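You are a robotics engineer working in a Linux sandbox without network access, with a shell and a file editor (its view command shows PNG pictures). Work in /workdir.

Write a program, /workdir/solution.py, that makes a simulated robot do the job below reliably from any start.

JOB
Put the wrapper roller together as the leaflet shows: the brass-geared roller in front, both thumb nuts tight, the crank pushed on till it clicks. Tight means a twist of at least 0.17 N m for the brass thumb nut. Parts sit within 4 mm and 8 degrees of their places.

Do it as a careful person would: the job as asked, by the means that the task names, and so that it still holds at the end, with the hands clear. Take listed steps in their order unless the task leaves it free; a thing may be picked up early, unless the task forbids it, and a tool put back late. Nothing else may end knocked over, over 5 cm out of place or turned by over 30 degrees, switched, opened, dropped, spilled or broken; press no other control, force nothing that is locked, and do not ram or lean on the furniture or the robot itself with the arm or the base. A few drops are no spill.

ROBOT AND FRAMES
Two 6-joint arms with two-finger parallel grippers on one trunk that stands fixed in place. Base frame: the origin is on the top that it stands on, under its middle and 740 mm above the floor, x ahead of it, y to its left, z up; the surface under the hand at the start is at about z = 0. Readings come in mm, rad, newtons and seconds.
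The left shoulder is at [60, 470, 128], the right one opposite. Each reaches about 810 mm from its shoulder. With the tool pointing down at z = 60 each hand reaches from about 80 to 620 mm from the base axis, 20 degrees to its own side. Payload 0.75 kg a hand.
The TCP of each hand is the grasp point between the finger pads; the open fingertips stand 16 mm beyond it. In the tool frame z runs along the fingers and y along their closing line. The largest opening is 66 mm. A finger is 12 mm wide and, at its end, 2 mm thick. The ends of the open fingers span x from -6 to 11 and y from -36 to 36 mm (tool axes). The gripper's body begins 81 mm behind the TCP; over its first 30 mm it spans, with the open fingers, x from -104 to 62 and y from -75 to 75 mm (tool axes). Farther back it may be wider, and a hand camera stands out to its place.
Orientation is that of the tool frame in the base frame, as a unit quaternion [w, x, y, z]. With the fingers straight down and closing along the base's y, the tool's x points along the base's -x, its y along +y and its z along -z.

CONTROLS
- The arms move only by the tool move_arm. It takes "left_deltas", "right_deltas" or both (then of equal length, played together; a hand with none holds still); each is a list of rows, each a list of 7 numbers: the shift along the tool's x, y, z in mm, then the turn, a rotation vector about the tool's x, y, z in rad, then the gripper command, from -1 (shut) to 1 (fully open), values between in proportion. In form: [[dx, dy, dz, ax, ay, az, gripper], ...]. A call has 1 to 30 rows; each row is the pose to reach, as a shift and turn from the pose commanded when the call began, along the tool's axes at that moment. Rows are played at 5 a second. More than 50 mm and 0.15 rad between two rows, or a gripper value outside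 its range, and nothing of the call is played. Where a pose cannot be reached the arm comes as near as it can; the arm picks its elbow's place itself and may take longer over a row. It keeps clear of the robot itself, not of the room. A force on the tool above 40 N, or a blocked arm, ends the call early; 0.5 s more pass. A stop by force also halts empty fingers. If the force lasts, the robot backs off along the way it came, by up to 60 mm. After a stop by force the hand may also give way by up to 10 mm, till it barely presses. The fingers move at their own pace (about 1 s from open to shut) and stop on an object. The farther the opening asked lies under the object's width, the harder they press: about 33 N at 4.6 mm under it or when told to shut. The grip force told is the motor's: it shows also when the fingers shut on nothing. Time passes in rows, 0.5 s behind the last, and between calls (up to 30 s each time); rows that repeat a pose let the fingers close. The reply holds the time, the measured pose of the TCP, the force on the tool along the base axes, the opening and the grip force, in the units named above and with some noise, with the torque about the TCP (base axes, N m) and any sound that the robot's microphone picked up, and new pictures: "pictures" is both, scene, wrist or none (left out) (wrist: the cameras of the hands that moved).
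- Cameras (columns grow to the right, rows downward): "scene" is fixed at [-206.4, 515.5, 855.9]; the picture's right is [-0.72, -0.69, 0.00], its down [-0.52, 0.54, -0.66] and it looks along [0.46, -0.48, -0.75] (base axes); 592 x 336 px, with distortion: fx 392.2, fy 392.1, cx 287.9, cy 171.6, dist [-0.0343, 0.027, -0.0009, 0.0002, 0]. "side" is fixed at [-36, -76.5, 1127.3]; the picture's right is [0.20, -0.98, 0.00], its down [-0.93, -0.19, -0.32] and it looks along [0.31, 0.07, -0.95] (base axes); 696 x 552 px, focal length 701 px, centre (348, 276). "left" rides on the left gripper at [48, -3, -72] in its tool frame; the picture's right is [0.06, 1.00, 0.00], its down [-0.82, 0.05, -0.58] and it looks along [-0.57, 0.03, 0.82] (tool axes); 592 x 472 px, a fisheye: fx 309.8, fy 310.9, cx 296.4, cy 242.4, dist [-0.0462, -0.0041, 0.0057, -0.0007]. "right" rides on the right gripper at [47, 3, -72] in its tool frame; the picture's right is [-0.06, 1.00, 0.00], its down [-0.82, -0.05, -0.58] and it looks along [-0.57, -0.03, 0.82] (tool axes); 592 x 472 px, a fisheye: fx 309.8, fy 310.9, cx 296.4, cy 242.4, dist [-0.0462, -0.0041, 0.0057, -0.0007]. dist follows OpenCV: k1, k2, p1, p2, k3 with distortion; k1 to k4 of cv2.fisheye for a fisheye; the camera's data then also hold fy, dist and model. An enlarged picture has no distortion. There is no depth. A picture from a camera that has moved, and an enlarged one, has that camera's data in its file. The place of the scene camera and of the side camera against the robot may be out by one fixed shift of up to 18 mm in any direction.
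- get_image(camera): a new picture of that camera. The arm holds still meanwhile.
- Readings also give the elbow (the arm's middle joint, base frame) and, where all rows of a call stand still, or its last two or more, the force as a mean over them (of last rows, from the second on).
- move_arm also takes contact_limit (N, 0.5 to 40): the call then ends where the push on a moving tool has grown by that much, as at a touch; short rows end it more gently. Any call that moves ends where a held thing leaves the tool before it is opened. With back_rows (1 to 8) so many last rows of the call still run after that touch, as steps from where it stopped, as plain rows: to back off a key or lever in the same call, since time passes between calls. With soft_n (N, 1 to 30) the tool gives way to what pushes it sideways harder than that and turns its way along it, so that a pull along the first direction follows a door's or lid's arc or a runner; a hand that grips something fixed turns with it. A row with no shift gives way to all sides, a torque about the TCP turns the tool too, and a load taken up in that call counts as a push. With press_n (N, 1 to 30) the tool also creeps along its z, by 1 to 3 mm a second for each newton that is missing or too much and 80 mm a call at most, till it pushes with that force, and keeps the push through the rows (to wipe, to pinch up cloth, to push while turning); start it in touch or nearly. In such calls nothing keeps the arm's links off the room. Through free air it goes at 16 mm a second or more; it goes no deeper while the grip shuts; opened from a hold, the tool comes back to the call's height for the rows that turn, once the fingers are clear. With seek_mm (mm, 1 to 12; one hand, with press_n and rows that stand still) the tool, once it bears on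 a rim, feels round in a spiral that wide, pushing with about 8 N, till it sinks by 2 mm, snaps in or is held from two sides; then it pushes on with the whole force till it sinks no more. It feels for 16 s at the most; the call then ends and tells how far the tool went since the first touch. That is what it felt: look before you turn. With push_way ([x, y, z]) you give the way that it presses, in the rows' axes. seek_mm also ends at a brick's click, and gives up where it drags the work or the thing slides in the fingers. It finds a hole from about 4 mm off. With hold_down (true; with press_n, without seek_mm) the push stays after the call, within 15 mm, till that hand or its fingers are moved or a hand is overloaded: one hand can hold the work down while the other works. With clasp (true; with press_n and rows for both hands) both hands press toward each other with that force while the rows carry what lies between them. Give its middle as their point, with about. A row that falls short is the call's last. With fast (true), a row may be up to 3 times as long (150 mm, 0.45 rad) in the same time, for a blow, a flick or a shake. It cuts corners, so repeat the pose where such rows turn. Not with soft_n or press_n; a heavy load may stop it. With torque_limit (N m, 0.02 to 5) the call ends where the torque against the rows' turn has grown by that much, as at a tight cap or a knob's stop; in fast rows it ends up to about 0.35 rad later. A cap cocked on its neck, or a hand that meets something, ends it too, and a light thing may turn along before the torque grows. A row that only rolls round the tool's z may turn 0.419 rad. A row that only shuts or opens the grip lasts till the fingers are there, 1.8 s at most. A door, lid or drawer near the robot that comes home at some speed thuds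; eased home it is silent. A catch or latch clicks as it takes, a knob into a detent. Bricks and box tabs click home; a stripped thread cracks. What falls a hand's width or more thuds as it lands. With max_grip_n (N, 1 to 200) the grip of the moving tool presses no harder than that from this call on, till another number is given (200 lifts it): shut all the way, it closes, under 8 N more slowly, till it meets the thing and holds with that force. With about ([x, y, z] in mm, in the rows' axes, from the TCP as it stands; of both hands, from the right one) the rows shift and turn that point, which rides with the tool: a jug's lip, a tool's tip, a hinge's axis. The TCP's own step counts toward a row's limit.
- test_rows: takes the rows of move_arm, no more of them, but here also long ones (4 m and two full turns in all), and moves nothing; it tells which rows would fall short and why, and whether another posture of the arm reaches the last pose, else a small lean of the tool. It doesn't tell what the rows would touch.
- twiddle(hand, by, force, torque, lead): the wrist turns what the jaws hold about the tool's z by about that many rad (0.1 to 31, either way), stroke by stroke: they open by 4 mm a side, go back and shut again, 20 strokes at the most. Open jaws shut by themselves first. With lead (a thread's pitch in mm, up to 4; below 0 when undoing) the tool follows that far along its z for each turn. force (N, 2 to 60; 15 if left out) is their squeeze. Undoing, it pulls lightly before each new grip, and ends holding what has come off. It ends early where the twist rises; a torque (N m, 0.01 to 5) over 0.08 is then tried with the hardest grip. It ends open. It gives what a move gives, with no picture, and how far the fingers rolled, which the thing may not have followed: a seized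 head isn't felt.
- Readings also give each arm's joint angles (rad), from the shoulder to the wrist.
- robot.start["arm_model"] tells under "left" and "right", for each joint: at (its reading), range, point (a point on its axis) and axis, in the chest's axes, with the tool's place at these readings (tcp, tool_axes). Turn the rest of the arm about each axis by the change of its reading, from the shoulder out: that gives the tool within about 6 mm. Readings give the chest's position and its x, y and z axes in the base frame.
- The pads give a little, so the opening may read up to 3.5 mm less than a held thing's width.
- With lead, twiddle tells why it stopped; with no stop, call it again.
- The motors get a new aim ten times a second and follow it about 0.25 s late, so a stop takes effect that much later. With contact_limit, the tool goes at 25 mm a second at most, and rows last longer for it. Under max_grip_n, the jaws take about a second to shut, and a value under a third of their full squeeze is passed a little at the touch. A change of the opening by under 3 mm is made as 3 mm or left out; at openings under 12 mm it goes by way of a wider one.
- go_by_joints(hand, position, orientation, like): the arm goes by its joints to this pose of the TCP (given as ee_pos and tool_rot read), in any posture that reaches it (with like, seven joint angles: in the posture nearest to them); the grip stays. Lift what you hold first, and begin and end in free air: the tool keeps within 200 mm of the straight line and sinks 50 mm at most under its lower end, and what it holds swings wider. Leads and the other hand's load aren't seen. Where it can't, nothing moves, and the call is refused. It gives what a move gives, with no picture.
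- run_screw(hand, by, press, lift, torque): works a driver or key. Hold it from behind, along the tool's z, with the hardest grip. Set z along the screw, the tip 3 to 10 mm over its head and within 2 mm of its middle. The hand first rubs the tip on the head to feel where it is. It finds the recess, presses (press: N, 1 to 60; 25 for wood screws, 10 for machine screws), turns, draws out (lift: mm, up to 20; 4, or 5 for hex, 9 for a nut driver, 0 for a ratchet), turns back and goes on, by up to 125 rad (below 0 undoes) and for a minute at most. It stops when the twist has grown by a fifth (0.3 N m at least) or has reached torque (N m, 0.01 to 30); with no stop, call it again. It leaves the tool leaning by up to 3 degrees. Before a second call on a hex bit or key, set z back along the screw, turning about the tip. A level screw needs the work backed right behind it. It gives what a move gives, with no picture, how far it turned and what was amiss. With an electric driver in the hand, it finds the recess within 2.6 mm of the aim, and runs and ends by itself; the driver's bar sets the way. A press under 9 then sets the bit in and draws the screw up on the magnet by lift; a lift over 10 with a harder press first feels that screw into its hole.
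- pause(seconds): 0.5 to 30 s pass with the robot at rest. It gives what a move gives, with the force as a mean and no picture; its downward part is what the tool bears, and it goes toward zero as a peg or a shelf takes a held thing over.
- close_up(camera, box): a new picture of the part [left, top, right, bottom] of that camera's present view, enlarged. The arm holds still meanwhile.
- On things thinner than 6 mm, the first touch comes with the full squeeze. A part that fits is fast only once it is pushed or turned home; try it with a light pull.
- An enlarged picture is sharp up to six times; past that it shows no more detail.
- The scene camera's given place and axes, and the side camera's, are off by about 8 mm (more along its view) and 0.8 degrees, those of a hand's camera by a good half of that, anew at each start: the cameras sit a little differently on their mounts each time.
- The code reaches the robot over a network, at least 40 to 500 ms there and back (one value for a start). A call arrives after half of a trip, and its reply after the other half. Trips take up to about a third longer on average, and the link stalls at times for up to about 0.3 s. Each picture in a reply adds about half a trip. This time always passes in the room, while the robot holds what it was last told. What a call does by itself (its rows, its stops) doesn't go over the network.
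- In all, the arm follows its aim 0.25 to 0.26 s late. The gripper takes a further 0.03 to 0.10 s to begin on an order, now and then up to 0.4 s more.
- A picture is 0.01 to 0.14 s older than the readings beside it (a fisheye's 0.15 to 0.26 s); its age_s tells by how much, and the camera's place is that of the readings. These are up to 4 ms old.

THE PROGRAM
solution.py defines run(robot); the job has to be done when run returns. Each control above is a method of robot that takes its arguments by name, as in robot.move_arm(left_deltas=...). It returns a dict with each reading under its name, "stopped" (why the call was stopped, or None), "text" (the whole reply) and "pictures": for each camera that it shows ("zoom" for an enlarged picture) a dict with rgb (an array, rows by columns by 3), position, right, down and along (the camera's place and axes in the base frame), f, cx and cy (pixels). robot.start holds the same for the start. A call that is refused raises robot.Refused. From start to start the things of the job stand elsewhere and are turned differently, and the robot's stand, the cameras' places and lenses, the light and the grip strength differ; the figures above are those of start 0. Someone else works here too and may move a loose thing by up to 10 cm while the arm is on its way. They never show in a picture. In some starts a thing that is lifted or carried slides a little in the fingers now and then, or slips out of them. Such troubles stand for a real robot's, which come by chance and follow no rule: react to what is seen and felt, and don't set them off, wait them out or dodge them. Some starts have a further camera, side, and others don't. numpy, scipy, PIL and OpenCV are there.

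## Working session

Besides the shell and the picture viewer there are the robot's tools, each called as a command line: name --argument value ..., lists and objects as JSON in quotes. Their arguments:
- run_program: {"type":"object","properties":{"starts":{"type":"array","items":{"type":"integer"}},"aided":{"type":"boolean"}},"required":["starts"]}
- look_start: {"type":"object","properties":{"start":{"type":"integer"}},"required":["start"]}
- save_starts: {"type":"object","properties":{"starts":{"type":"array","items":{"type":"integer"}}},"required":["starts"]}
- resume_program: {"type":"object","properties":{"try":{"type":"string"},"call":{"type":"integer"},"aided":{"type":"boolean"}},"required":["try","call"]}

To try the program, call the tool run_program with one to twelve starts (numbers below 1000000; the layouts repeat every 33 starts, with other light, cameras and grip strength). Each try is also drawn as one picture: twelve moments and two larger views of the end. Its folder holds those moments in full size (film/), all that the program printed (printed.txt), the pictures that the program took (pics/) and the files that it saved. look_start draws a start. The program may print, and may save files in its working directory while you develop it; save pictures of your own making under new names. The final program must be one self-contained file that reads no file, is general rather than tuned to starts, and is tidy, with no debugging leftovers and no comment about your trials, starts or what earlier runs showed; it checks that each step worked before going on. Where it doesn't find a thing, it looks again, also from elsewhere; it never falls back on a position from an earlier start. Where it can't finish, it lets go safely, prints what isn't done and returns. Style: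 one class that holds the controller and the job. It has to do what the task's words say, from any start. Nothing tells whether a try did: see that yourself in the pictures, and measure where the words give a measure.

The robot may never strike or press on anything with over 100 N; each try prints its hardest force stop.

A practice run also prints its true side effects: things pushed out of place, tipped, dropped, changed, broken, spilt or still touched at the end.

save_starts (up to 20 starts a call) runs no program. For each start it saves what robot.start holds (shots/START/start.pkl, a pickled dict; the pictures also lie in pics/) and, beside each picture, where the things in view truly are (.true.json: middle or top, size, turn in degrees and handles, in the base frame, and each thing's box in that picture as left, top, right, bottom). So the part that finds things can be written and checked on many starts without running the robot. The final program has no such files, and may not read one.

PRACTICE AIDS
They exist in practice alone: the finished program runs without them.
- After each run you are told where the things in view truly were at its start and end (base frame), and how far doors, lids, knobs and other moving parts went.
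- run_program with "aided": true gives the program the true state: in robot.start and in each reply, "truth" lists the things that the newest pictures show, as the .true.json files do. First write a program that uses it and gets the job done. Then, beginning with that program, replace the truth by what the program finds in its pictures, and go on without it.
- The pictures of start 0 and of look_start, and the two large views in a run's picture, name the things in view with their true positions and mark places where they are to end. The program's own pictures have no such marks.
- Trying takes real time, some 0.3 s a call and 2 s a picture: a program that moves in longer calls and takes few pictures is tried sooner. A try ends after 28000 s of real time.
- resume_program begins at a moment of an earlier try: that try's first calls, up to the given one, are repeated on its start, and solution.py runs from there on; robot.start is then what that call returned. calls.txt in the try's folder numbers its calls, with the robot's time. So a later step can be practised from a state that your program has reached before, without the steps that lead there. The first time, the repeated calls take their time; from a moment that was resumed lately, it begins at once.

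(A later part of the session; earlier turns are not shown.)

```bash
cd /workdir && cat src/a_geometry.py src/b_parts.py
```

```text
import functools
import itertools
from types import SimpleNamespace

import cv2
import numpy as np
from scipy.linalg import block_diag
from scipy.spatial import ConvexHull
from scipy.spatial.transform import Rotation

# ---------------------------------------------------------------- poses (4 x 4, mm and rad)

X, Y, Z = np.eye(3)
DEG = np.pi / 180


def unit(v):
    v = np.asarray(v, float)
    return v / (np.linalg.norm(v, axis=-1, keepdims=True) + 1e-12)


def turn(vector):
    return cv2.Rodrigues(np.asarray(vector, float))[0]


def turn_of(matrix):
    return Rotation.from_matrix(matrix).as_rotvec()


def pose(place=(0, 0, 0), axes=np.eye(3)):
    m = np.eye(4)
    m[:3, :3], m[:3, 3] = axes, place
    return m


def inverse(m):
    return pose(-m[:3, :3].T @ m[:3, 3], m[:3, :3].T)


def apply(m, points):
    return np.asarray(points, float) @ m[:3, :3].T + m[:3, 3]


def moved(m, shift):
    return pose(m[:3, 3] + shift, m[:3, :3])


def step(twist):
    return pose(twist[:3], turn(twist[3:]))


def twist_of(m):
    return np.r_[m[:3, 3], turn_of(m[:3, :3])]


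def adjoint(m):
    axes = m[:3, :3]
    return np.block([[axes, np.cross(m[:3, 3], axes.T).T], [np.zeros((3, 3)), axes]])


def spread(mm, degrees):
    """Covariance of a pose from its standard deviations along and about its own axes."""
    return np.diag(np.r_[np.ones(3) * mm, np.ones(3) * degrees * DEG] ** 2)


# ---------------------------------------------------------------- shapes: unions of convex solids

def box(xs, ys, zs):
    return np.array(list(itertools.product(xs, ys, zs)), float)


def prism(profile, ys):
    """A convex (x, z) profile drawn out along y."""
    return np.array([(x, y, z) for x, z in profile for y in ys], float)


def ring(axis, at, radius, centre=(0, 0, 0), sides=32):
    angle = np.arange(sides) * 2 * np.pi / sides
    points = np.c_[np.full(sides, at), radius * np.cos(angle), radius * np.sin(angle)]
    return np.roll(points, axis, axis=1) + centre


def barrel(axis, profile, centre=(0, 0, 0), sides=32):
    """A convex solid of revolution from (place along the axis, radius) pairs."""
    return np.vstack([ring(axis, at, radius, centre, sides) for at, radius in profile])


def rounded(x, y, radius, z):
    """Corners of a level rectangle with rounded corners."""
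    angle = np.concatenate([np.linspace(k, k + 1, 5) for k in range(4)]) * np.pi / 2
    centres = np.repeat([(1, 1), (-1, 1), (-1, -1), (1, -1)], 5, axis=0) * (x - radius, y - radius)
    return np.c_[centres + radius * np.c_[np.cos(angle), np.sin(angle)], np.full(20, z)]


def depth_in(form, points):
    """How deep each point lies in the shape; below zero outside."""
    heights = points @ form.planes[:, :3].T + form.planes[:, 3]
    return -np.maximum.reduceat(heights, form.starts, axis=1).min(axis=1)


def shape(solids, marks=(), colour=None, pitch=1.5):
    """Planes for hiding and collision, and points along the visible edges for fitting.

    marks are (closed loop, face normal) pairs for the rims of holes."""
    planes, edges, corners = [], [], []
    for points in solids:
        hull, first = ConvexHull(points), sum(map(len, corners))
        normals = hull.equations[:, :3]
        planes.append(np.unique(hull.equations.round(5), axis=0))
        corners.append(points)
        for face, k in np.ndindex(hull.neighbors.shape):
            other = hull.neighbors[face, k]
            if other > face and normals[face] @ normals[other] < 0.9999:
                edges.append((*(np.delete(hull.simplices[face], k) + first), normals[face], normals[other]))
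    solid_corners = np.vstack(corners)
    for loop, normal in marks:
        first = sum(map(len, corners))
        corners.append(loop)
        edges += [(first + k, first + (k + 1) % len(loop), normal, normal) for k in range(len(loop))]
    form = SimpleNamespace(planes=np.vstack(planes), starts=np.cumsum([0] + [len(p) for p in planes[:-1]]),
                           corners=solid_corners, low=solid_corners.min(axis=0), high=solid_corners.max(axis=0),
                           solids=solids, colour=colour, vertices=np.vstack(corners))
    tail, head, one, two = (np.array(column) for column in zip(*edges))
    span = form.vertices[head] - form.vertices[tail]
    length = np.linalg.norm(span, axis=1)
    count = np.maximum(1, np.round(length / pitch)).astype(int)
    edge = np.repeat(np.arange(len(count)), count)
    share = np.concatenate([(np.arange(n) + 0.5) / n for n in count])
    points = form.vertices[tail[edge]] + span[edge] * share[:, None]
    one, two = one[edge].astype(float), two[edge].astype(float)
    cosine = np.sum(one * two, axis=1, keepdims=True)
    into_one, into_two = unit(one * cosine - two), unit(two * cosine - one)
    hidden_one = depth_in(form, points + 0.3 * into_one + 0.05 * one) > 0
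    hidden_two = depth_in(form, points + 0.3 * into_two + 0.05 * two) > 0
    bare = np.where(hidden_one[:, None], two, one)
    beyond = points - 0.3 * np.where(hidden_one[:, None], into_two, into_one)
    joint = hidden_one | hidden_two
    crease = depth_in(form, beyond + 0.1 * bare) > 0
    keep = ~joint | (crease & ~(hidden_one & hidden_two))
    form.smooth = ((cosine[:, 0] > 0.93) & (cosine[:, 0] < 0.99999))[keep]
    form.one = np.where(joint[:, None], bare, one)[keep]
    form.two = np.where(joint[:, None], bare, two)[keep]
    form.points, form.along, form.length = points[keep], unit(span)[edge][keep], (length / count)[edge][keep]
    form.rank = np.arange(keep.sum()) * 0.618034 % 1
    form.probes = np.vstack([solid_corners, form.points[form.rank * 4 < form.length]])
    form.centre, form.radius = (form.low + form.high) / 2, np.linalg.norm(form.high - form.low) / 2
    form.link = (tail[edge][keep], head[edge][keep], share[keep])  # DEV
    return form


def first_hit(form, origin, rays):
    """Distance along each unit ray to where it enters the shape; infinite for a miss."""
    with np.errstate(divide='ignore', invalid='ignore'):
        a, b = (form.low - origin) / rays, (form.high - origin) / rays
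        near = np.minimum(a, b).max(axis=1) < np.maximum(a, b).min(axis=1)
        slope = (rays[near] @ form.planes[:, :3].T).astype(np.float32)
        reach = (-(form.planes[:, :3] @ origin + form.planes[:, 3] + 0.04)).astype(np.float32) / slope
    enter = np.maximum.reduceat(np.where(slope < 0, reach, -np.inf), form.starts, axis=1)
    leave = np.minimum.reduceat(np.where(slope >= 0, reach, np.inf), form.starts, axis=1)
    distance = np.full(len(rays), np.inf)
    distance[near] = np.where((enter < leave) & (enter > 0), enter, np.inf).min(axis=1, initial=np.inf)
    return distance



def clearance(bodies, others, enough=20.0):
    """The least gap between two lists of (shape, pose) pairs, counted up to enough; below zero where they overlap."""
    least = enough
    if not others:
        return least
    places = np.array([there for _, there in others])
    lows, highs = np.array([other.low for other, _ in others]), np.array([other.high for other, _ in others])
    for form, place in bodies:
        centres = np.einsum('ni,nij->nj', apply(place, form.centre) - places[:, :3, 3], places[:, :3, :3])
        gaps = np.linalg.norm(centres - np.clip(centres, lows, highs), axis=1) - form.radius
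        for k in np.flatnonzero(gaps < least):
            other, seen = others[k][0], inverse(places[k]) @ place
            for source, solid, shift in ((form, other, seen), (other, form, inverse(seen))):
                points = apply(shift, source.probes)
                points = points[np.all((points > solid.low - least) & (points < solid.high + least), axis=1)]
                if len(points):
                    least = min(least, -depth_in(solid, points).max())
            if least < 0:
                return least
    return least


def lowest(form, place):
    return apply(place, form.corners)[:, 2].min()


# ---------------------------------------------------------------- the frame, the board and the hand (mm)

BOARD_TOP, FRAME_FLOOR, CHEEK_TOP, STUD_TOP = 8.0, 20.0, 123.0, 146.0
STUD_Y, THREAD, ROLLER_X, ROLLER_Z, BAR_X = 90.0, 5.9, 15.6, 98.0, 38.1
FINGER_TIP, PAD_X, WIDEST = 16.0, 3.5, 66.0
BOTH = (1, -1)


def frame_solids():
    solids = [box((-65, 65), (-110, 138), (10, FRAME_FLOOR)), box((-49, 49), (129, 134.3), (FRAME_FLOOR, 35.7))]
    for s in BOTH:
        ys = (s * 78.1, s * 102.1)
        solids.append(prism([(-60, FRAME_FLOOR), (60, FRAME_FLOOR), (52.1, 90), (-52.1, 90)], ys))
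        for a, b in ((-52.1, -42.7), (-33.5, -21.1), (-10.2, 10.2), (21.1, 33.5), (42.7, 52.1)):
            solids.append(prism([(a, 90), (b, 90), (b, CHEEK_TOP - 3.3), (b - 1.8, CHEEK_TOP), (a + 1.8, CHEEK_TOP),
                                 (a, CHEEK_TOP - 3.3)], ys))
        solids += [box((t * 10.2, t * 21.1), ys, (90, 93)) for t in BOTH]
        solids.append(box((s * 52, s * 56.5), (-50, 50), (FRAME_FLOOR, 24.5)))
        solids.append(box((s * 43.2, s * 47.8), (102.1, 130), (FRAME_FLOOR, 32.3)))
    return solids


def holder_solids():
    """The pairs of low posts on the board that keep bars and rollers."""
    rows = [(x, -290, 70, 5, 22) for x in (55, 100)] + [(x, 285, 50, 16, 18) for x in (5, 75)]
    return [box((x + s * near, x + s * (near + 6)), (y + t * apart - 6, y + t * apart + 6), (BOARD_TOP, top))
            for x, y, apart, near, top in rows for s in BOTH for t in BOTH]


def finger_solids(side):
    """The tapering end of a finger, then the rest of it."""
    neck = box((-19.5, 19), (5.05, 24.8), (-36,))
    solids = [np.vstack([box((-1.4, 8.6), (0.05, 1.8), (FINGER_TIP,)), neck]),
              barrel(1, [(5, 13), (27.5, 13)], (16, 0, -47), 12),
              np.vstack([neck, box((-28, 20), (6.5, 28.5), (-60,)), box((-20, 20), (7.5, 28.5), (-80,))])]
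    return [solid * (1, side, 1) for solid in solids]


def finger_place(side, gap):
    return pose((0, side * gap / 2, 0))


FRAME = shape(frame_solids(), colour='red')
STUDS = shape([barrel(2, [(CHEEK_TOP, 3), (STUD_TOP, 3)], (0, s * STUD_Y, 0), 20) for s in BOTH])
BOARD = shape([box((-185, 125), (-420, 420), (0, BOARD_TOP))], colour='green', pitch=3)
HOLDERS = shape(holder_solids(), pitch=4)
LEAFLET = shape([prism([(123, 0), (330, 0), (240, 270), (205, 270)], (-230, 290))], pitch=15)
FINGER_ENDS = {side: shape(finger_solids(side)[:1], colour='dark', pitch=0.7) for side in BOTH}
FINGER_ROOTS = {side: shape(finger_solids(side)[1:], pitch=4) for side in BOTH}
RAIL = shape([box((-20, 20), (-75, 75), (-108, -79))], pitch=8)
PALM = shape([*RAIL.solids, box((40, 64), (-25, 25), (-95, -70)),
              box((0, 62), (-25, 25), (-115, -85)), prism([(0, -146), (-106, -146), (-106, -82), (-85, -84), (-55, -90), (0, -90)], (-24, 24)),
              box((-35, 35), (-35, 35), (-225, -100))], pitch=8)


def hand_bodies(tool, gap):
    fingers = [(forms[side], tool @ finger_place(side, gap)) for forms in (FINGER_ENDS, FINGER_ROOTS) for side in BOTH]
    return fingers + [(PALM, tool)]


# ---------------------------------------------------------------- the parts, each in the axes it has when assembled

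HALF_TURNS = [pose(axes=turn(axis * np.pi)) for axis in (0 * Z, Z, X, Y)]


def grasps(point, closing, toward, depth, width, leans, cost=0.0):
    """Tool poses on a part: the fingertips go depth beyond point, leaning by so many degrees about the closing line."""
    found = []
    for lean, side in itertools.product(leans, BOTH):
        z, y = turn(unit(closing) * lean * DEG) @ unit(toward), side * unit(closing)
        x = np.cross(y, z)
        tip = point + unit(toward) * (depth - 5 * abs(np.sin(lean * DEG)))
        found.append(SimpleNamespace(tool=pose(tip - FINGER_TIP * z - PAD_X * x, np.c_[x, y, z]), width=width,
                                     cost=cost + abs(lean) / 40))
    return found


def fan(most, stride=15):
    return np.arange(-most, most + 1, stride)


def turns_about(axis, degrees):
    return [pose(axes=turn(axis * angle * DEG)) for angle in degrees]


def kind(name, form, holds, seats, alike, tumbles, route, slack, drop=0, turns=None, spin=None, tints=None, twins=1):
    """A sort of part.

    alike are the turns that leave it as it was, spin is the axis of a round one, tumbles are the turns by which it may
    come to rest, tints are the colours of its solids, and so many twins, half a turn apart, look the same from above.
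    It comes to a seat by way of the offsets in route, within
    slack mm of them, and may be let go up to drop mm short of it, turned by one of turns."""
    holds = [SimpleNamespace(tool=flip @ hold.tool, width=hold.width, cost=hold.cost) for hold in holds for flip in alike]
    rests = [pose(axes=turn(np.asarray(tumble) * DEG)) for tumble in tumbles]
    rests = [moved(rest, -Z * lowest(form, rest)) for rest in rests]
    return SimpleNamespace(name=name, form=form, bulk=shape([form.corners], pitch=3), holds=holds, alike=alike, rests=rests,
                           seats=[pose(seat) for seat in seats], route=np.array(route, float), drop=drop, spin=spin,
                           turns=turns or alike, slack=slack, twins=HALF_TURNS[:twins], tints=tints or [form.colour] * len(form.solids))


def pan_kind():
    form = shape([np.vstack([rounded(49.5, 75.5, 7, 19.3), rounded(48.5, 74.5, 7, 0)])])
    holds = [hold for y in (0, 15, -15, 30, -30) for hold in grasps((49, y, 20), X, -Z, 14, 2, fan(30, 10), abs(y) / 30)]
    return kind('pan', form, holds, [(0, 0, FRAME_FLOOR + 0.7)], HALF_TURNS[:2], [0 * X], [112 * Z, 12 * Z], 1.3, drop=6,
                tints=['pale'])


def bar_kind():
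    form = shape([box((-4, 4), (-102, 102), (-15, 15))], colour='pale')
    holds = [hold for y in (0, 20, -20, 40, -40) for hold in grasps((0, y, 15), X, -Z, 19, 8, fan(45), abs(y) / 60)]
    holds += [hold for y in (0, 25, -25, 55, -55, 90, -90) for hold in grasps((4, y, 0), Z, -X, 6.5, 30, fan(30), 1 + abs(y) / 40)]
    return kind('bar', form, holds, [(BAR_X, -1.2, 105), (-BAR_X, -1.2, 105)], HALF_TURNS, [0 * X, 90 * Y], [40 * Z], 1.0,
                drop=15)


def roller_kind(name, end, x, gear_colour):
    form = shape([barrel(1, [(-75.5, 14), (-74.5, 15), (74.5, 15), (75.5, 14)]), barrel(1, [(end, 5), (-75.5, 5)], sides=24),
                  barrel(1, [(75.5, 5), (106, 5)], sides=24), barrel(1, [(106, 16), (115, 16)])])
    holds = [hold for y in (5, 20, -10) for hold in grasps((0, y, 0), X, -Z, 5.5, 30, fan(40, 10), abs(y - 5) / 30)]
    return kind(name, form, holds, [(x, 0, ROLLER_Z)], HALF_TURNS[:1], [0 * X], [40 * Z], 1.2, drop=27,
                turns=turns_about(Y, fan(30)), spin=Y, tints=['pale', None, None, gear_colour])


def block_kind():
    legs = [prism([(s * 10.9, 19.2), (s * 20.5, 19.2), (s * 20.5, 1.5), (s * 18.5, 0), (s * 12.9, 0), (s * 10.9, 1.5)],
                  (-10, 10)) for s in BOTH]
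    form = shape([box((-46, 46), (-10, 10), (19.2, 29))] + legs, [(ring(2, 29, 3.7, sides=16), Z)], 'blue')
    holds = [hold for x in (0, 15, -15) for hold in grasps((x, 0, 29), Y, -Z, 9, 20, fan(30), abs(x) / 60)]
    holds += [hold for x in (34, -34) for hold in grasps((x, 10, 24.1), Z, -Y, 13, 10, fan(45), 1)]
    return kind('block', form, holds, [(0, s * STUD_Y, CHEEK_TOP - 18.6) for s in BOTH], HALF_TURNS[:2],
                [0 * X, 90 * X, 180 * X], [31 * Z], 0.7, drop=12)


def nut_kind():
    form = shape([barrel(2, [(5, 11.6), (18, 11.6)]), barrel(2, [(0, 7.6), (5, 7.6)])],
                 [(ring(2, 18, 3.1, sides=16), Z)], pitch=1)
    holds = [SimpleNamespace(tool=pose(11 * Z, turn(X * np.pi) @ turn(Y * lean * DEG)) @ pose(-9 * Z), width=23, cost=abs(lean) / 5)
             for lean in (0, 3, -3, 6, -6)]
    return kind('nut', form, holds, [(0, s * STUD_Y, CHEEK_TOP + 10.2 + THREAD) for s in BOTH],
                turns_about(Z, range(0, 360, 30)), [0 * X, 90 * X, 180 * X], [14 * Z], 0.6, drop=3, spin=Z,
                tints=['yellow', 'yellow'])


def guard_kind():
    form = shape([box((-42, 42), (10, 12), (0, 100)), box((-40, 40), (-12, 10), (98, 100))]
                 + [box((s * 40, s * 42), (-12, 10), (0, 100)) for s in BOTH], colour='pale')
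    holds = [hold for x in (38, -38) for hold in grasps((x, 0, 100), Y, -Z, 10, 24, fan(45))]
    holds += [hold for s in BOTH for hold in grasps((s * 41, -12, 50), X, Y, 16, 2, fan(60), 2)]
    return kind('guard', form, holds, [(0, 115.5, FRAME_FLOOR)], HALF_TURNS[:1], [0 * X, -90 * X, 90 * X],
                [(0, 18, 40), (0, 0.3, 23)], 0.9, drop=12, turns=turns_about(X, [-3.5]), twins=2)


def hopper_kind():
    solids = []
    for s in BOTH:
        solids += [box((-47, 47), (s * 73.3, s * 76.5), (8.6, 44)), box((s * 44, s * 47), (-73, 73), (0, 10)),
                   prism([(s * 14.3, 8.6), (s * 17.8, 8.6), (s * 47, 42.4), (s * 43.2, 42.4)], (-73.3, 73.3))]
    slope = unit((29, 0, 33.8))
    holds = [hold for y in (0, 20, -20)
             for hold in grasps((45.1, y, 42.4), np.cross(slope, Y), -slope, 20, 3, fan(45), abs(y) / 40)]
    return kind('hopper', shape(solids, colour='yellow'), holds, [(0, 0, 111.4)], HALF_TURNS[:2], [0 * X, 180 * Y],
                [48 * Z, 18 * Z], 1.2)


def crank_kind():
    form = shape([barrel(1, [(-27, 11), (0, 11)]), box((-6.5, 6.5), (-26.7, -22.5), (-61.5, -8)),
                  barrel(1, [(-85, 9), (-84, 10), (-27.7, 10), (-26.7, 9)], (0, 0, -57))])
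    holds = [hold for s in BOTH for hold in grasps((0, -13, 0), Z, s * X, 7, 22, fan(45))]
    return kind('crank', form, holds, [(-ROLLER_X, -104, ROLLER_Z)], HALF_TURNS[:1], [-90 * Y, 90 * Y], [-26 * Y], 0.7,
                turns=turns_about(Y, fan(90)), tints=['pale', None, 'dark'])


PAN, BAR, BLOCK, NUT, GUARD, HOPPER, CRANK = (make() for make in (pan_kind, bar_kind, block_kind, nut_kind, guard_kind,
                                                                  hopper_kind, crank_kind))
IDLER, DRIVE = roller_kind('idler', -101.5, ROLLER_X, 'dark'), roller_kind('drive roller', -123.5, -ROLLER_X, 'yellow')
STAND = kind('frame', FRAME, [], [], HALF_TURNS[:1], [0 * X], [], 0)
LEAFLET_ORDER = (PAN, BAR, IDLER, DRIVE, BLOCK, NUT, GUARD, HOPPER, CRANK)
SEARCH_ORDER = (HOPPER, BLOCK, DRIVE, IDLER, NUT, CRANK, PAN, GUARD, BAR)
```

```bash
cd /workdir && cat src/e_control.py
```

```text
# ---------------------------------------------------------------- the controller and the job

FRAME_DOUBT, FRAME_CREEP = spread((1.5, 1.5, 0.1), (0.04, 0.04, 0.6)), spread((0.15, 0.15, 0.01), (0.01, 0.01, 0.05))
SURVEY = [((370, 120), -55), ((210, 110), -80), ((470, 330), -20), ((240, 330), -45)]
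TABLE, MIDDLE = ((20, -600), (680, 600)), ((200, -250), (600, 250))
SPOTS = [(x, y) for x in (-135, -165, -105, -240) for y in (0, 50, -50, 100, -100)]
BACK, LIFT, PATIENCE = 30.0, 30.0, 8
SEAT_DOUBT = spread((1.5, 1.5, 0.5), (0.4, 0.4, 1))
FEELING = np.array([(0, 0), (1.3, 0), (0, 1.3), (-1.3, 0), (0, -1.3)])
WOUND_BACK, STROKE, SNUG, PROOFS = 2.75, 5.2, 0.13, (0.26, 0.24, 0.22, 0.2)
HOLD_DOUBT = spread((3, 1, 3), (1.2, 6, 1.5))
SLIDES = [np.zeros(6)] + [s * np.array(slide) for slide in ((0, 0, 0, 0, 0.2, 0), (0, 0, 7, 0, 0, 0), (7, 0, 0, 0, 0, 0),
                                                            (0, 0, 0, 0.2, 0, 0), (0, 0, 0, 0, 0.45, 0)) for s in BOTH]


def strain(q):
    """A cost for postures that are stretched out or near a joint's limit."""
    return 2 * max(0, 0.9 - q[2]) + 3 * np.maximum(0, 0.15 - np.minimum(q - JOINT_LOW, JOINT_HIGH - q)).sum()


def flat(place):
    """The nearest pose that is level on the table."""
    return pose(place[:3, 3] * (1, 1, 0), turn(Z * np.arctan2(place[1, 0], place[0, 0])))


def apart(one, other, lever=40.0):
    """How far two poses differ, in mm; a turn counts by what it moves at the end of lever."""
    twist = twist_of(inverse(one) @ other)
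    return np.hypot(np.linalg.norm(twist[:3]), lever * np.linalg.norm(twist[3:]))


def aimed(axes, target, distance):
    """The tool pose with these axes at which the camera has a point well in view, so far away."""
    return pose(target - axes @ (distance * unit((-0.36, 0, 0.93)) + (48, 0, -72)), axes)


def seated(sort, seat, place):
    """Whether a part at this place is well within what counts as that seat."""
    miss = inverse(seat) @ place
    angle = np.linalg.norm(turn_of(miss[:3, :3])) if sort.spin is None else np.arccos(min(1, sort.spin @ miss[:3, :3] @ sort.spin))
    return np.linalg.norm(apply(miss, sort.form.centre) - sort.form.centre) < 3.4 and angle < 6 * DEG


def between(one, other, share):
    return one @ step(twist_of(inverse(one) @ other) * share)


class WrapperRollerJob:
    """Puts the wrapper roller together. A step that goes wrong raises RuntimeError and is tried anew."""

    def __init__(self, robot):
        self.robot, self.things = robot, []
        self.board = self.frame = self.last_place = None
        self.arms = [SimpleNamespace(hand=hand, error=np.zeros(24), doubt=FIRST_DOUBT.copy(), sag=FIRST_SAG,
                                     q=None, opening=WIDEST, held=None, hold=None, mount=None, way_out=[]) for hand in HANDS]
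        self.note(robot.start)

    # ------------------------------------------------------------ readings

    def note(self, reply):
        """Takes over the readings of a reply; what is known of an arm's local error fades as it moves."""
        self.reply = reply
        for arm in self.arms:
            w, x, y, z = reply[arm.hand + '_tool_rot']
            arm.read = pose(reply[arm.hand + '_ee_pos'], Rotation.from_quat([x, y, z, w]).as_matrix())
            arm.joints, arm.gap = list(reply[arm.hand + '_joint angles']), reply[arm.hand + '_finger_gap']
            q = np.delete(arm.joints, 2)
            slope, miss = jacobian(arm.hand, q)[:3], twist_of(inverse(forward(arm.hand, q)[0]) @ arm.read)[:3]
            q = q + np.linalg.solve(slope.T @ slope + 3e4 * np.eye(6), slope.T @ miss)
            if arm.q is not None:
                self.fade(arm, np.linalg.norm(q - arm.q))
            arm.q = q
        return reply

    @staticmethod
    def fade(arm, amount):
        keep = np.ones(24)
        keep[LOCAL] = np.exp(-amount)
        arm.error, arm.doubt = arm.error * keep, arm.doubt * np.outer(keep, keep)
        arm.doubt[LOCAL, LOCAL] += (1 - np.exp(-2 * amount)) * LOCAL_DOUBT

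    @staticmethod
    def tool(arm):
        return true_tool(arm, arm.q)

    def other(self, arm):
        return self.arms[arm is self.arms[0]]

    # ------------------------------------------------------------ moving

    def synchronise(self, arm):
        """Makes the arm's command known by sending it to where it is; only in free air."""
        x, y, z, w = Rotation.from_matrix(arm.read[:3, :3]).as_quat()
        self.halted(arm)
        try:
            self.note(self.robot.go_by_joints(hand=arm.hand, position=arm.aim[:3, 3].tolist(),
                                              orientation=[float(v) for v in (w, x, y, z)], like=arm.joints))
        except self.robot.Refused:
            pass

    @staticmethod
    def halted(arm):
        """After a stop the command is where the arm stands."""
        arm.aim, arm.command, arm.goal, arm.ways = arm.read, arm.q, arm.q, np.zeros(6)

    def play(self, arm, commands, pace=1.0, **options):
        """Sends the arm's command through these joint angles; False if the move was stopped."""
        poses, last = [], arm.command
        for q in commands:
            count = int(np.abs(q - last).max() / (0.12 * pace)) + 1
            while True:
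                rows = [forward(arm.hand, last + (q - last) * k / count)[0] for k in range(count + 1)]
                steps = np.array([twist_of(inverse(a) @ b) for a, b in zip(rows, rows[1:])]).reshape(-1, 2, 3)
                if np.all(np.linalg.norm(steps, axis=2) < np.array([40, 0.125]) * pace):
                    break
                count += 1
            poses += rows[1:]
            last = q
        while poses:
            rows, poses = poses[:22], poses[22:]
            deltas = [[*twist_of(inverse(arm.aim) @ row).tolist(), float(2 * arm.opening / WIDEST - 1)] for row in rows]
            reply = self.note(self.robot.move_arm(**{arm.hand + '_deltas': deltas}, pictures='none', **options))
            if reply['stopped']:
                self.log('stopped', arm.hand, reply['stopped'])  # DEV
                self.halted(arm)
                return False
            arm.aim = rows[-1]
        arm.command = last
        return True

    def follow(self, arm, path, pace=1.0, learn=0.0):
        """Takes the joint readings through path; each command leads its joint by its sag and its slack in friction."""
        commands = []
        for goal in path:
            before, arm.ways = arm.ways, np.sign(goal - arm.goal) * (np.abs(goal - arm.goal) > 0.001)
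            if np.any(arm.ways * before < np.abs(arm.ways)):
                commands.append(arm.goal + arm.sag + (0.2 * before + 0.8 * arm.ways) * SLACK)
            commands.append(goal + arm.sag + arm.ways * SLACK)
            arm.goal = goal
        if not self.play(arm, commands, pace):
            raise RuntimeError(f'the {arm.hand} arm was stopped: {self.reply["stopped"]}')
        self.trace(arm, learn)  # DEV
        arm.sag = np.clip(arm.sag + learn * (arm.goal - arm.q), *SAG_LIMITS)

    def reach(self, arm, tool):
        q = readings_for(arm, tool)
        if q is None:
            raise RuntimeError(f'a pose is out of reach of the {arm.hand} arm')
        return q

    def line(self, arm, tool, pace=0.6, learn=0.0):
        """A straight move of the true tool."""
        start = true_tool(arm, arm.goal)
        count = int(apart(start, tool, 100) / 20) + 1
        self.follow(arm, [self.reach(arm, between(start, tool, (k + 1) / count)) for k in range(count)], pace, learn)

    def settle(self, arm, tool, way, within=0.8, points=((0, 0, 0),), tries=7):
        """Comes to a pose with every joint turning as it will on the way on, till points of the tool are so near
        their lines along that way. Tells how far off they stay."""
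        q = self.reach(arm, tool)
        onward = np.linalg.solve(jacobian(arm.hand, q + arm.error[JOINTS]), np.r_[way @ tool[:3, :3], 0, 0, 0])
        ways = np.where(onward > -0.0001, 1, -1)
        for attempt in range(tries):
            self.follow(arm, [q - ways * RUN_UP, q], learn=0.8 if attempt == 0 else 0.5)
            miss = apply(self.tool(arm), points) - apply(tool, points)
            off = np.linalg.norm(miss - 0.65 * np.outer(miss @ way, way), axis=1).max()
            if off <= within:
                break
        return off

    def relax(self, arm):
        """Takes the strain off an arm: its command goes to the middle of the band in which friction holds it."""
        arm.goal, arm.ways = arm.q, np.zeros(6)
        self.play(arm, [arm.q + arm.sag])

    def roll(self, arm, angle, stride=0.4, **options):
        """Turns the hand about its own axis; True if the torque against it stopped the turn."""
        count = int(abs(angle) / stride) + 1
        rows = [[0, 0, 0, 0, 0, angle * (k + 1) / count, float(2 * arm.opening / WIDEST - 1)] for k in range(count)]
        stopped = self.note(self.robot.move_arm(**{arm.hand + '_deltas': rows}, pictures='none', **options))['stopped']
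        self.log('    roll', angle, apply(inverse(self.frame.pose), self.tool(arm)[:3, 3]), arm.q[5], arm.gap, -np.dot(self.reply[arm.hand + '_ft_torque'], arm.read[:3, 2]), (stopped or '')[:60])  # DEV
        if stopped:
            self.halted(arm)
            self.relax(arm)
        else:
            change = np.eye(6)[5] * SIGN[arm.hand] * angle
            arm.aim, arm.command, arm.goal = arm.aim @ pose(axes=turn(Z * angle)), arm.command + change, arm.goal + change
        return 'torque' in (stopped or '')

    def set_fingers(self, arm, opening):
        arm.opening = float(np.clip(opening, 0, WIDEST))
        self.play(arm, [arm.command])

    # ------------------------------------------------------------ keeping clear

    def bodies(self, arm, tool, gap=None, held=True):
        """The hand at a pose, with what it holds."""
        carried = [(arm.held.form, tool @ arm.hold)] if held and arm.held else []
        return hand_bodies(tool, max(arm.gap, arm.opening) if gap is None else gap) + carried

    def obstacles(self, without=()):
        known = list(FIXTURES)
        if self.frame:
            known += [(FRAME, self.frame.pose), (STUDS, self.frame.pose)]
            known += [(form, self.board.pose) for form in (BOARD, HOLDERS, LEAFLET)]
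        skip = [id(thing) for thing in (*without, *(arm.held for arm in self.arms))]
        return known + [(thing.form, thing.pose) for thing in self.things if id(thing) not in skip]

    def room_for(self, arm, q, obstacles):
        """The least gap between an arm at these readings and its surroundings."""
        bodies = self.bodies(arm, true_tool(arm, q))
        own_foot = FIXTURES[1 + HANDS.index(arm.hand)]
        links = link_bodies(arm.hand, q + arm.error[JOINTS])
        return min(clearance(bodies, obstacles), min(lowest(*body) for body in bodies),
                   clearance(links, [body for body in obstacles if body is not own_foot]))

    def raised(self, arm, q, height):
        """Readings with the tool so much higher, and nearer to the shoulder where the reach asks for it."""
        tool = true_tool(arm, q)
        inward = unit((SHOULDER[arm.hand] - tool[:3, 3]) * (1, 1, 0))
        options = (readings_for(arm, moved(tool, Z * height + inward * shift)) for shift in (0, 25, 50, 90, 140))
        return next((option for option in options if option is not None), q)

    def travel(self, arm, goal, margin=12.0):
        """Goes to these readings by the joints, over whatever is in the way."""
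        partner = self.other(arm)
        obstacles = self.obstacles() + self.bodies(partner, self.tool(partner)) + link_bodies(partner.hand, partner.q)
        ends = self.room_for(arm, arm.q, obstacles), self.room_for(arm, goal, obstacles)
        best, best_path = -np.inf, None
        heights = sorted(itertools.product((0, 40, 90, 160, 240), repeat=2), key=lambda pair: (max(pair), sum(pair)))
        for first, second, by_home in [(*pair, home) for home in (False, True) for pair in heights]:
            path = [self.raised(arm, arm.q, first)] * bool(first) + [self.home(arm)] * by_home
            path += [self.raised(arm, goal, second)] * bool(second) + [goal]
            samples = np.vstack([np.linspace(a, b, int(np.abs(b - a).max() / 0.035) + 2)[1:]
                                 for a, b in zip([arm.q] + path, path)])
            worst = np.inf
            for k in np.argsort(np.arange(len(samples)) * 0.618034 % 1):
                needed = min(margin, ends[0] - 1 + 2 * k, ends[1] - 1 + 2 * (len(samples) - 1 - k))
                worst = min(worst, self.room_for(arm, samples[k], obstacles) - needed)
                if worst < min(best, 0):
                    break
            if worst > best:
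                best, best_path = worst, path
            if best >= 0:
                break
        if best < 4 - margin:
            raise RuntimeError(f'no free way for the {arm.hand} arm')
        self.follow(arm, best_path, 0.7 if arm.held else 1.0, learn=0.5)

    @staticmethod
    def home(arm):
        return joints_for(arm.hand, pose((290, -SIGN[arm.hand] * 450, 270), pointing(0)))

    def park(self, arm):
        if np.abs(arm.q - self.home(arm)).max() > 0.1:
            self.travel(arm, self.home(arm))

    # ------------------------------------------------------------ looking

    def look(self, *arms):
        """Pictures from these hands, taken once the arms have come to rest."""
        self.note(self.robot.pause(seconds=0.5))
        for arm in arms:
            picture, partner = self.robot.get_image(camera=arm.hand)['pictures'][arm.hand], self.other(arm)
            if arm.mount is None:
                arm.mount = inverse(arm.read) @ camera_in(picture)
            carrier = SimpleNamespace(pose=self.tool(arm), arm=arm, q=arm.q, gap=arm.gap)
            blinds = hand_bodies(self.tool(partner), partner.gap) + link_bodies(partner.hand, partner.q)
            blinds = [(form, inverse(carrier.pose) @ place) for form, place in blinds]
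            arm.view = make_view(picture, carrier, arm.mount, hand_bodies(pose(), arm.gap)[:4] + [(RAIL, pose())] + blinds)
            self.keep(arm.view)  # DEV
        return [arm.view for arm in arms]

    def calibrate_camera(self, arm, views):
        """Finds where the camera truly sits on the hand, from the fingers in its pictures."""
        camera, fingers, copies = SimpleNamespace(pose=arm.mount), [], []
        for view in views:
            places = {side: finger_place(side, view.carrier.gap) for side in BOTH}
            shows = [SimpleNamespace(form=FINGER_ENDS[side], pose=places[side]) for side in BOTH]
            roots = [(FINGER_ROOTS[side], inverse(arm.mount) @ places[side]) for side in BOTH]
            copies.append(SimpleNamespace(**{**vars(view), 'carrier': camera, 'mount': pose(), 'blinds': roots, 'shows': shows}))
            fingers += shows
        fit(copies, fingers, [belief(camera, arm.mount, spread((2.3, 2.3, 5), 0.4))], reaches=(40, 25, 12, 6, 3), spacing=4)
        self.log('mount', arm.hand, twist_of(inverse(arm.mount) @ camera.pose), [f.support for f in fingers])  # DEV
        if np.mean([finger.support for finger in fingers]) < 0.5:
            return False
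        arm.mount = camera.pose
        for view in views:
            view.mount = arm.mount
        return True

    @staticmethod
    def carrier_belief(view):
        arm, q = view.carrier.arm, view.carrier.q
        slopes = error_slopes(arm, q)
        return belief(view.carrier, true_tool(arm, q), slopes @ arm.doubt @ slopes.T)

    def study(self, views, things=(), beliefs=(), reaches=(12, 5, 3), learn=True):
        """Fits pictures to the frame, the board and these things, and corrects the arms' errors by them."""
        before, known = self.frame.pose, [self.carrier_belief(view) for view in views]
        screens = [thing for thing in self.things if not any(thing is one for one in things)]
        screens.append(SimpleNamespace(form=STUDS, pose=self.frame.pose))
        standing = belief(self.frame, before, self.frame.covariance + FRAME_CREEP)
        fit(views, [self.frame, self.board, *things], [*known, standing, *beliefs], reaches, screens)
        self.snap(views, things, [prior.mean for prior in known])  # DEV
        self.frame.pose = flat(self.frame.pose) if self.frame.support > 0.5 else before
        if learn and (self.frame.support > 0.5 or self.frame.count < 40):
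            for prior in known:
                carrier, arm = prior.holder, prior.holder.arm
                gain = arm.doubt @ error_slopes(arm, carrier.q).T @ prior.weight
                arm.error = arm.error + gain @ twist_of(inverse(prior.mean) @ carrier.pose)
                arm.doubt = arm.doubt + gain @ (carrier.covariance - np.linalg.inv(prior.weight)) @ gain.T
        for thing in self.things:
            if thing.seat is not None:
                thing.pose = self.frame.pose @ thing.seat

    def find_frame(self, view):
        """Where a picture shows the frame, and where the hand then is as seen from the frame; None if it doesn't show."""
        known, found = self.carrier_belief(view), []
        for _, place in matches(search_area([view], None, *MIDDLE), STAND)[:4]:
            frame, view.carrier.pose = SimpleNamespace(form=FRAME, pose=place), known.mean
            fit([view], [frame], [known, belief(frame, place, spread((15, 15, 0.1), (0.04, 0.04, 6)))], (20, 10, 5, 3))
            found.append((frame.support, flat(frame.pose), inverse(frame.pose) @ view.carrier.pose))
            self.log('  frame', frame.support, frame.count, frame.pose)  # DEV
        best = max(found, key=lambda one: one[0], default=(0,))
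        return best[1:] if best[0] > 0.7 else None

    def set_gauge(self, views, sightings):
        """Fixes the frame and the board in the robot's axes, from one picture of each hand."""
        place = flat(between(sightings[0][0], sightings[1][0], 0.5))
        self.frame = SimpleNamespace(form=FRAME, pose=place)
        self.board = SimpleNamespace(form=BOARD, pose=place)
        for view, (_, hand) in zip(views, sightings):
            view.carrier.pose = place @ hand
        beliefs = [belief(self.frame, place, FRAME_DOUBT), belief(self.board, place, spread((5, 5, 0.1), (0.04, 0.04, 1)))]
        fit(views, [self.frame, self.board], beliefs + [self.carrier_belief(view) for view in views])
        self.frame.pose, self.board.pose = flat(self.frame.pose), flat(self.board.pose)
        self.study(views, reaches=(3,))

    def centre_gauge(self):
        """Shifts all that is known so that the shoulders, as the pictures have placed them, are where they belong."""
        left, right = (apply(foot_shift(arm), SHOULDER[arm.hand]) for arm in self.arms)
        middle = flat(pose((left + right) / 2, np.c_[np.cross(unit(left - right), Z), unit(left - right), Z]))
        shift = pose(SHOULDER['left'] * X) @ inverse(middle)
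        self.frame.pose, self.board.pose = shift @ self.frame.pose, shift @ self.board.pose
        for arm in self.arms:
            arm.error[FOOT] = twist_of(pose(-SHOULDER[arm.hand]) @ shift @ foot_shift(arm) @ pose(SHOULDER[arm.hand]))

    def fixed_screens(self):
        return [self.frame, SimpleNamespace(form=LEAFLET, pose=self.board.pose)]

    def search(self, area, sort, count):
        """Up to count parts of a sort that the area's pictures show and that aren't known yet."""
        found, screens = [], [self.frame, *self.things]
        occupied = [(thing.sort.bulk, thing.pose) for thing in self.things] + [(STAND.bulk, self.frame.pose), *FIXTURES]
        free = (match for match in matches(area, sort) if not overlaps(sort.bulk, match[1], occupied))
        for (score, place), twin in itertools.product(itertools.islice(free, 3 + 2 * count), sort.twins):
            thing = SimpleNamespace(sort=sort, form=sort.form, pose=place @ twin, seat=None, tight=False)
            views = sorted(area.views, key=lambda view: -len(visible_edges(view, thing, screens, 4).index))[:4]
            for reaches in ((8, 5), (5, 3)):
                thing.pose, doubt = resting(thing.form, thing.pose, self.board)
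                fit(views, [thing], [belief(thing, thing.pose, doubt)], reaches, screens, 3)
            edges = (0.7 * thing.support + 0.3 * thing.detail) * thing.count / (thing.count + 8)
            thing.merit = edges * np.sqrt(score * tint_share(views, thing, screens))
            self.log('  candidate', sort.name, score, thing.support, thing.detail, thing.count, thing.merit, thing.pose)  # DEV
            found.append(thing)
        taken = []
        for thing in sorted(found, key=lambda one: -one.merit):
            if thing.merit > 0.36 and not overlaps(sort.bulk, thing.pose, occupied):
                taken.append(thing)
                occupied.append((sort.bulk, thing.pose))
        return taken[:count]

    def viewpoint(self, arm, target, heading, distance=340.0):
        """Readings at which the camera looks steeply down at a point on the table; None out of reach."""
        for lean, turned in itertools.product((-15, 0, 12), (0, 40, -40)):
            q = readings_for(arm, aimed(pointing(heading + turned, lean), (*target[:2], 0), distance))
            if q is not None:
                return q
        return None

    def overlook(self, arm, target, heading):
        """A picture of the table round a point; None if that is out of reach."""
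        q = self.viewpoint(arm, target, heading)
        if q is None:
            return None
        self.park(self.other(arm))
        arm.opening = WIDEST
        self.travel(arm, q)
        return self.look(arm)[0]

    def survey(self, turned=0):
        """Pictures of the whole table from both hands, those of the middle first."""
        views = {arm.hand: [self.overlook(arm, (x, -SIGN[arm.hand] * y), -SIGN[arm.hand] * (heading + turned))
                            for (x, y), heading in SURVEY] for arm in self.arms}
        return [view for pair in zip(*views.values()) for view in pair if view]

    def get_bearings(self):
        """Places the cameras on the hands, and the frame and the board among the arms."""
        views = self.survey()
        for arm in self.arms:
            if not self.calibrate_camera(arm, [view for view in views if view.carrier.arm is arm]):
                raise RuntimeError(f'the {arm.hand} camera does not show its fingers')
        sightings = [self.find_frame(view) for view in views[:2]]
        if None in sightings:
            raise RuntimeError('the frame was not found')
        self.set_gauge(views[:2], sightings)
        for view in views[2:]:
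            view.carrier.pose = self.carrier_belief(view).mean
            self.study([view], reaches=(25, 12, 5, 3))
        self.centre_gauge()
        for view in views:
            view.carrier.pose = self.carrier_belief(view).mean
            self.study([view], reaches=(5, 3), learn=False)
        self.take_stock(views, TABLE)

    def take_stock(self, views, bounds):
        """Searches the pictures for all parts that aren't known."""
        area = search_area(views, self.board, *bounds, self.fixed_screens())
        for sort in SEARCH_ORDER:
            missing = len(sort.seats) - sum(thing.sort is sort for thing in self.things)
            self.things += self.search(area, sort, missing) if missing else []
```

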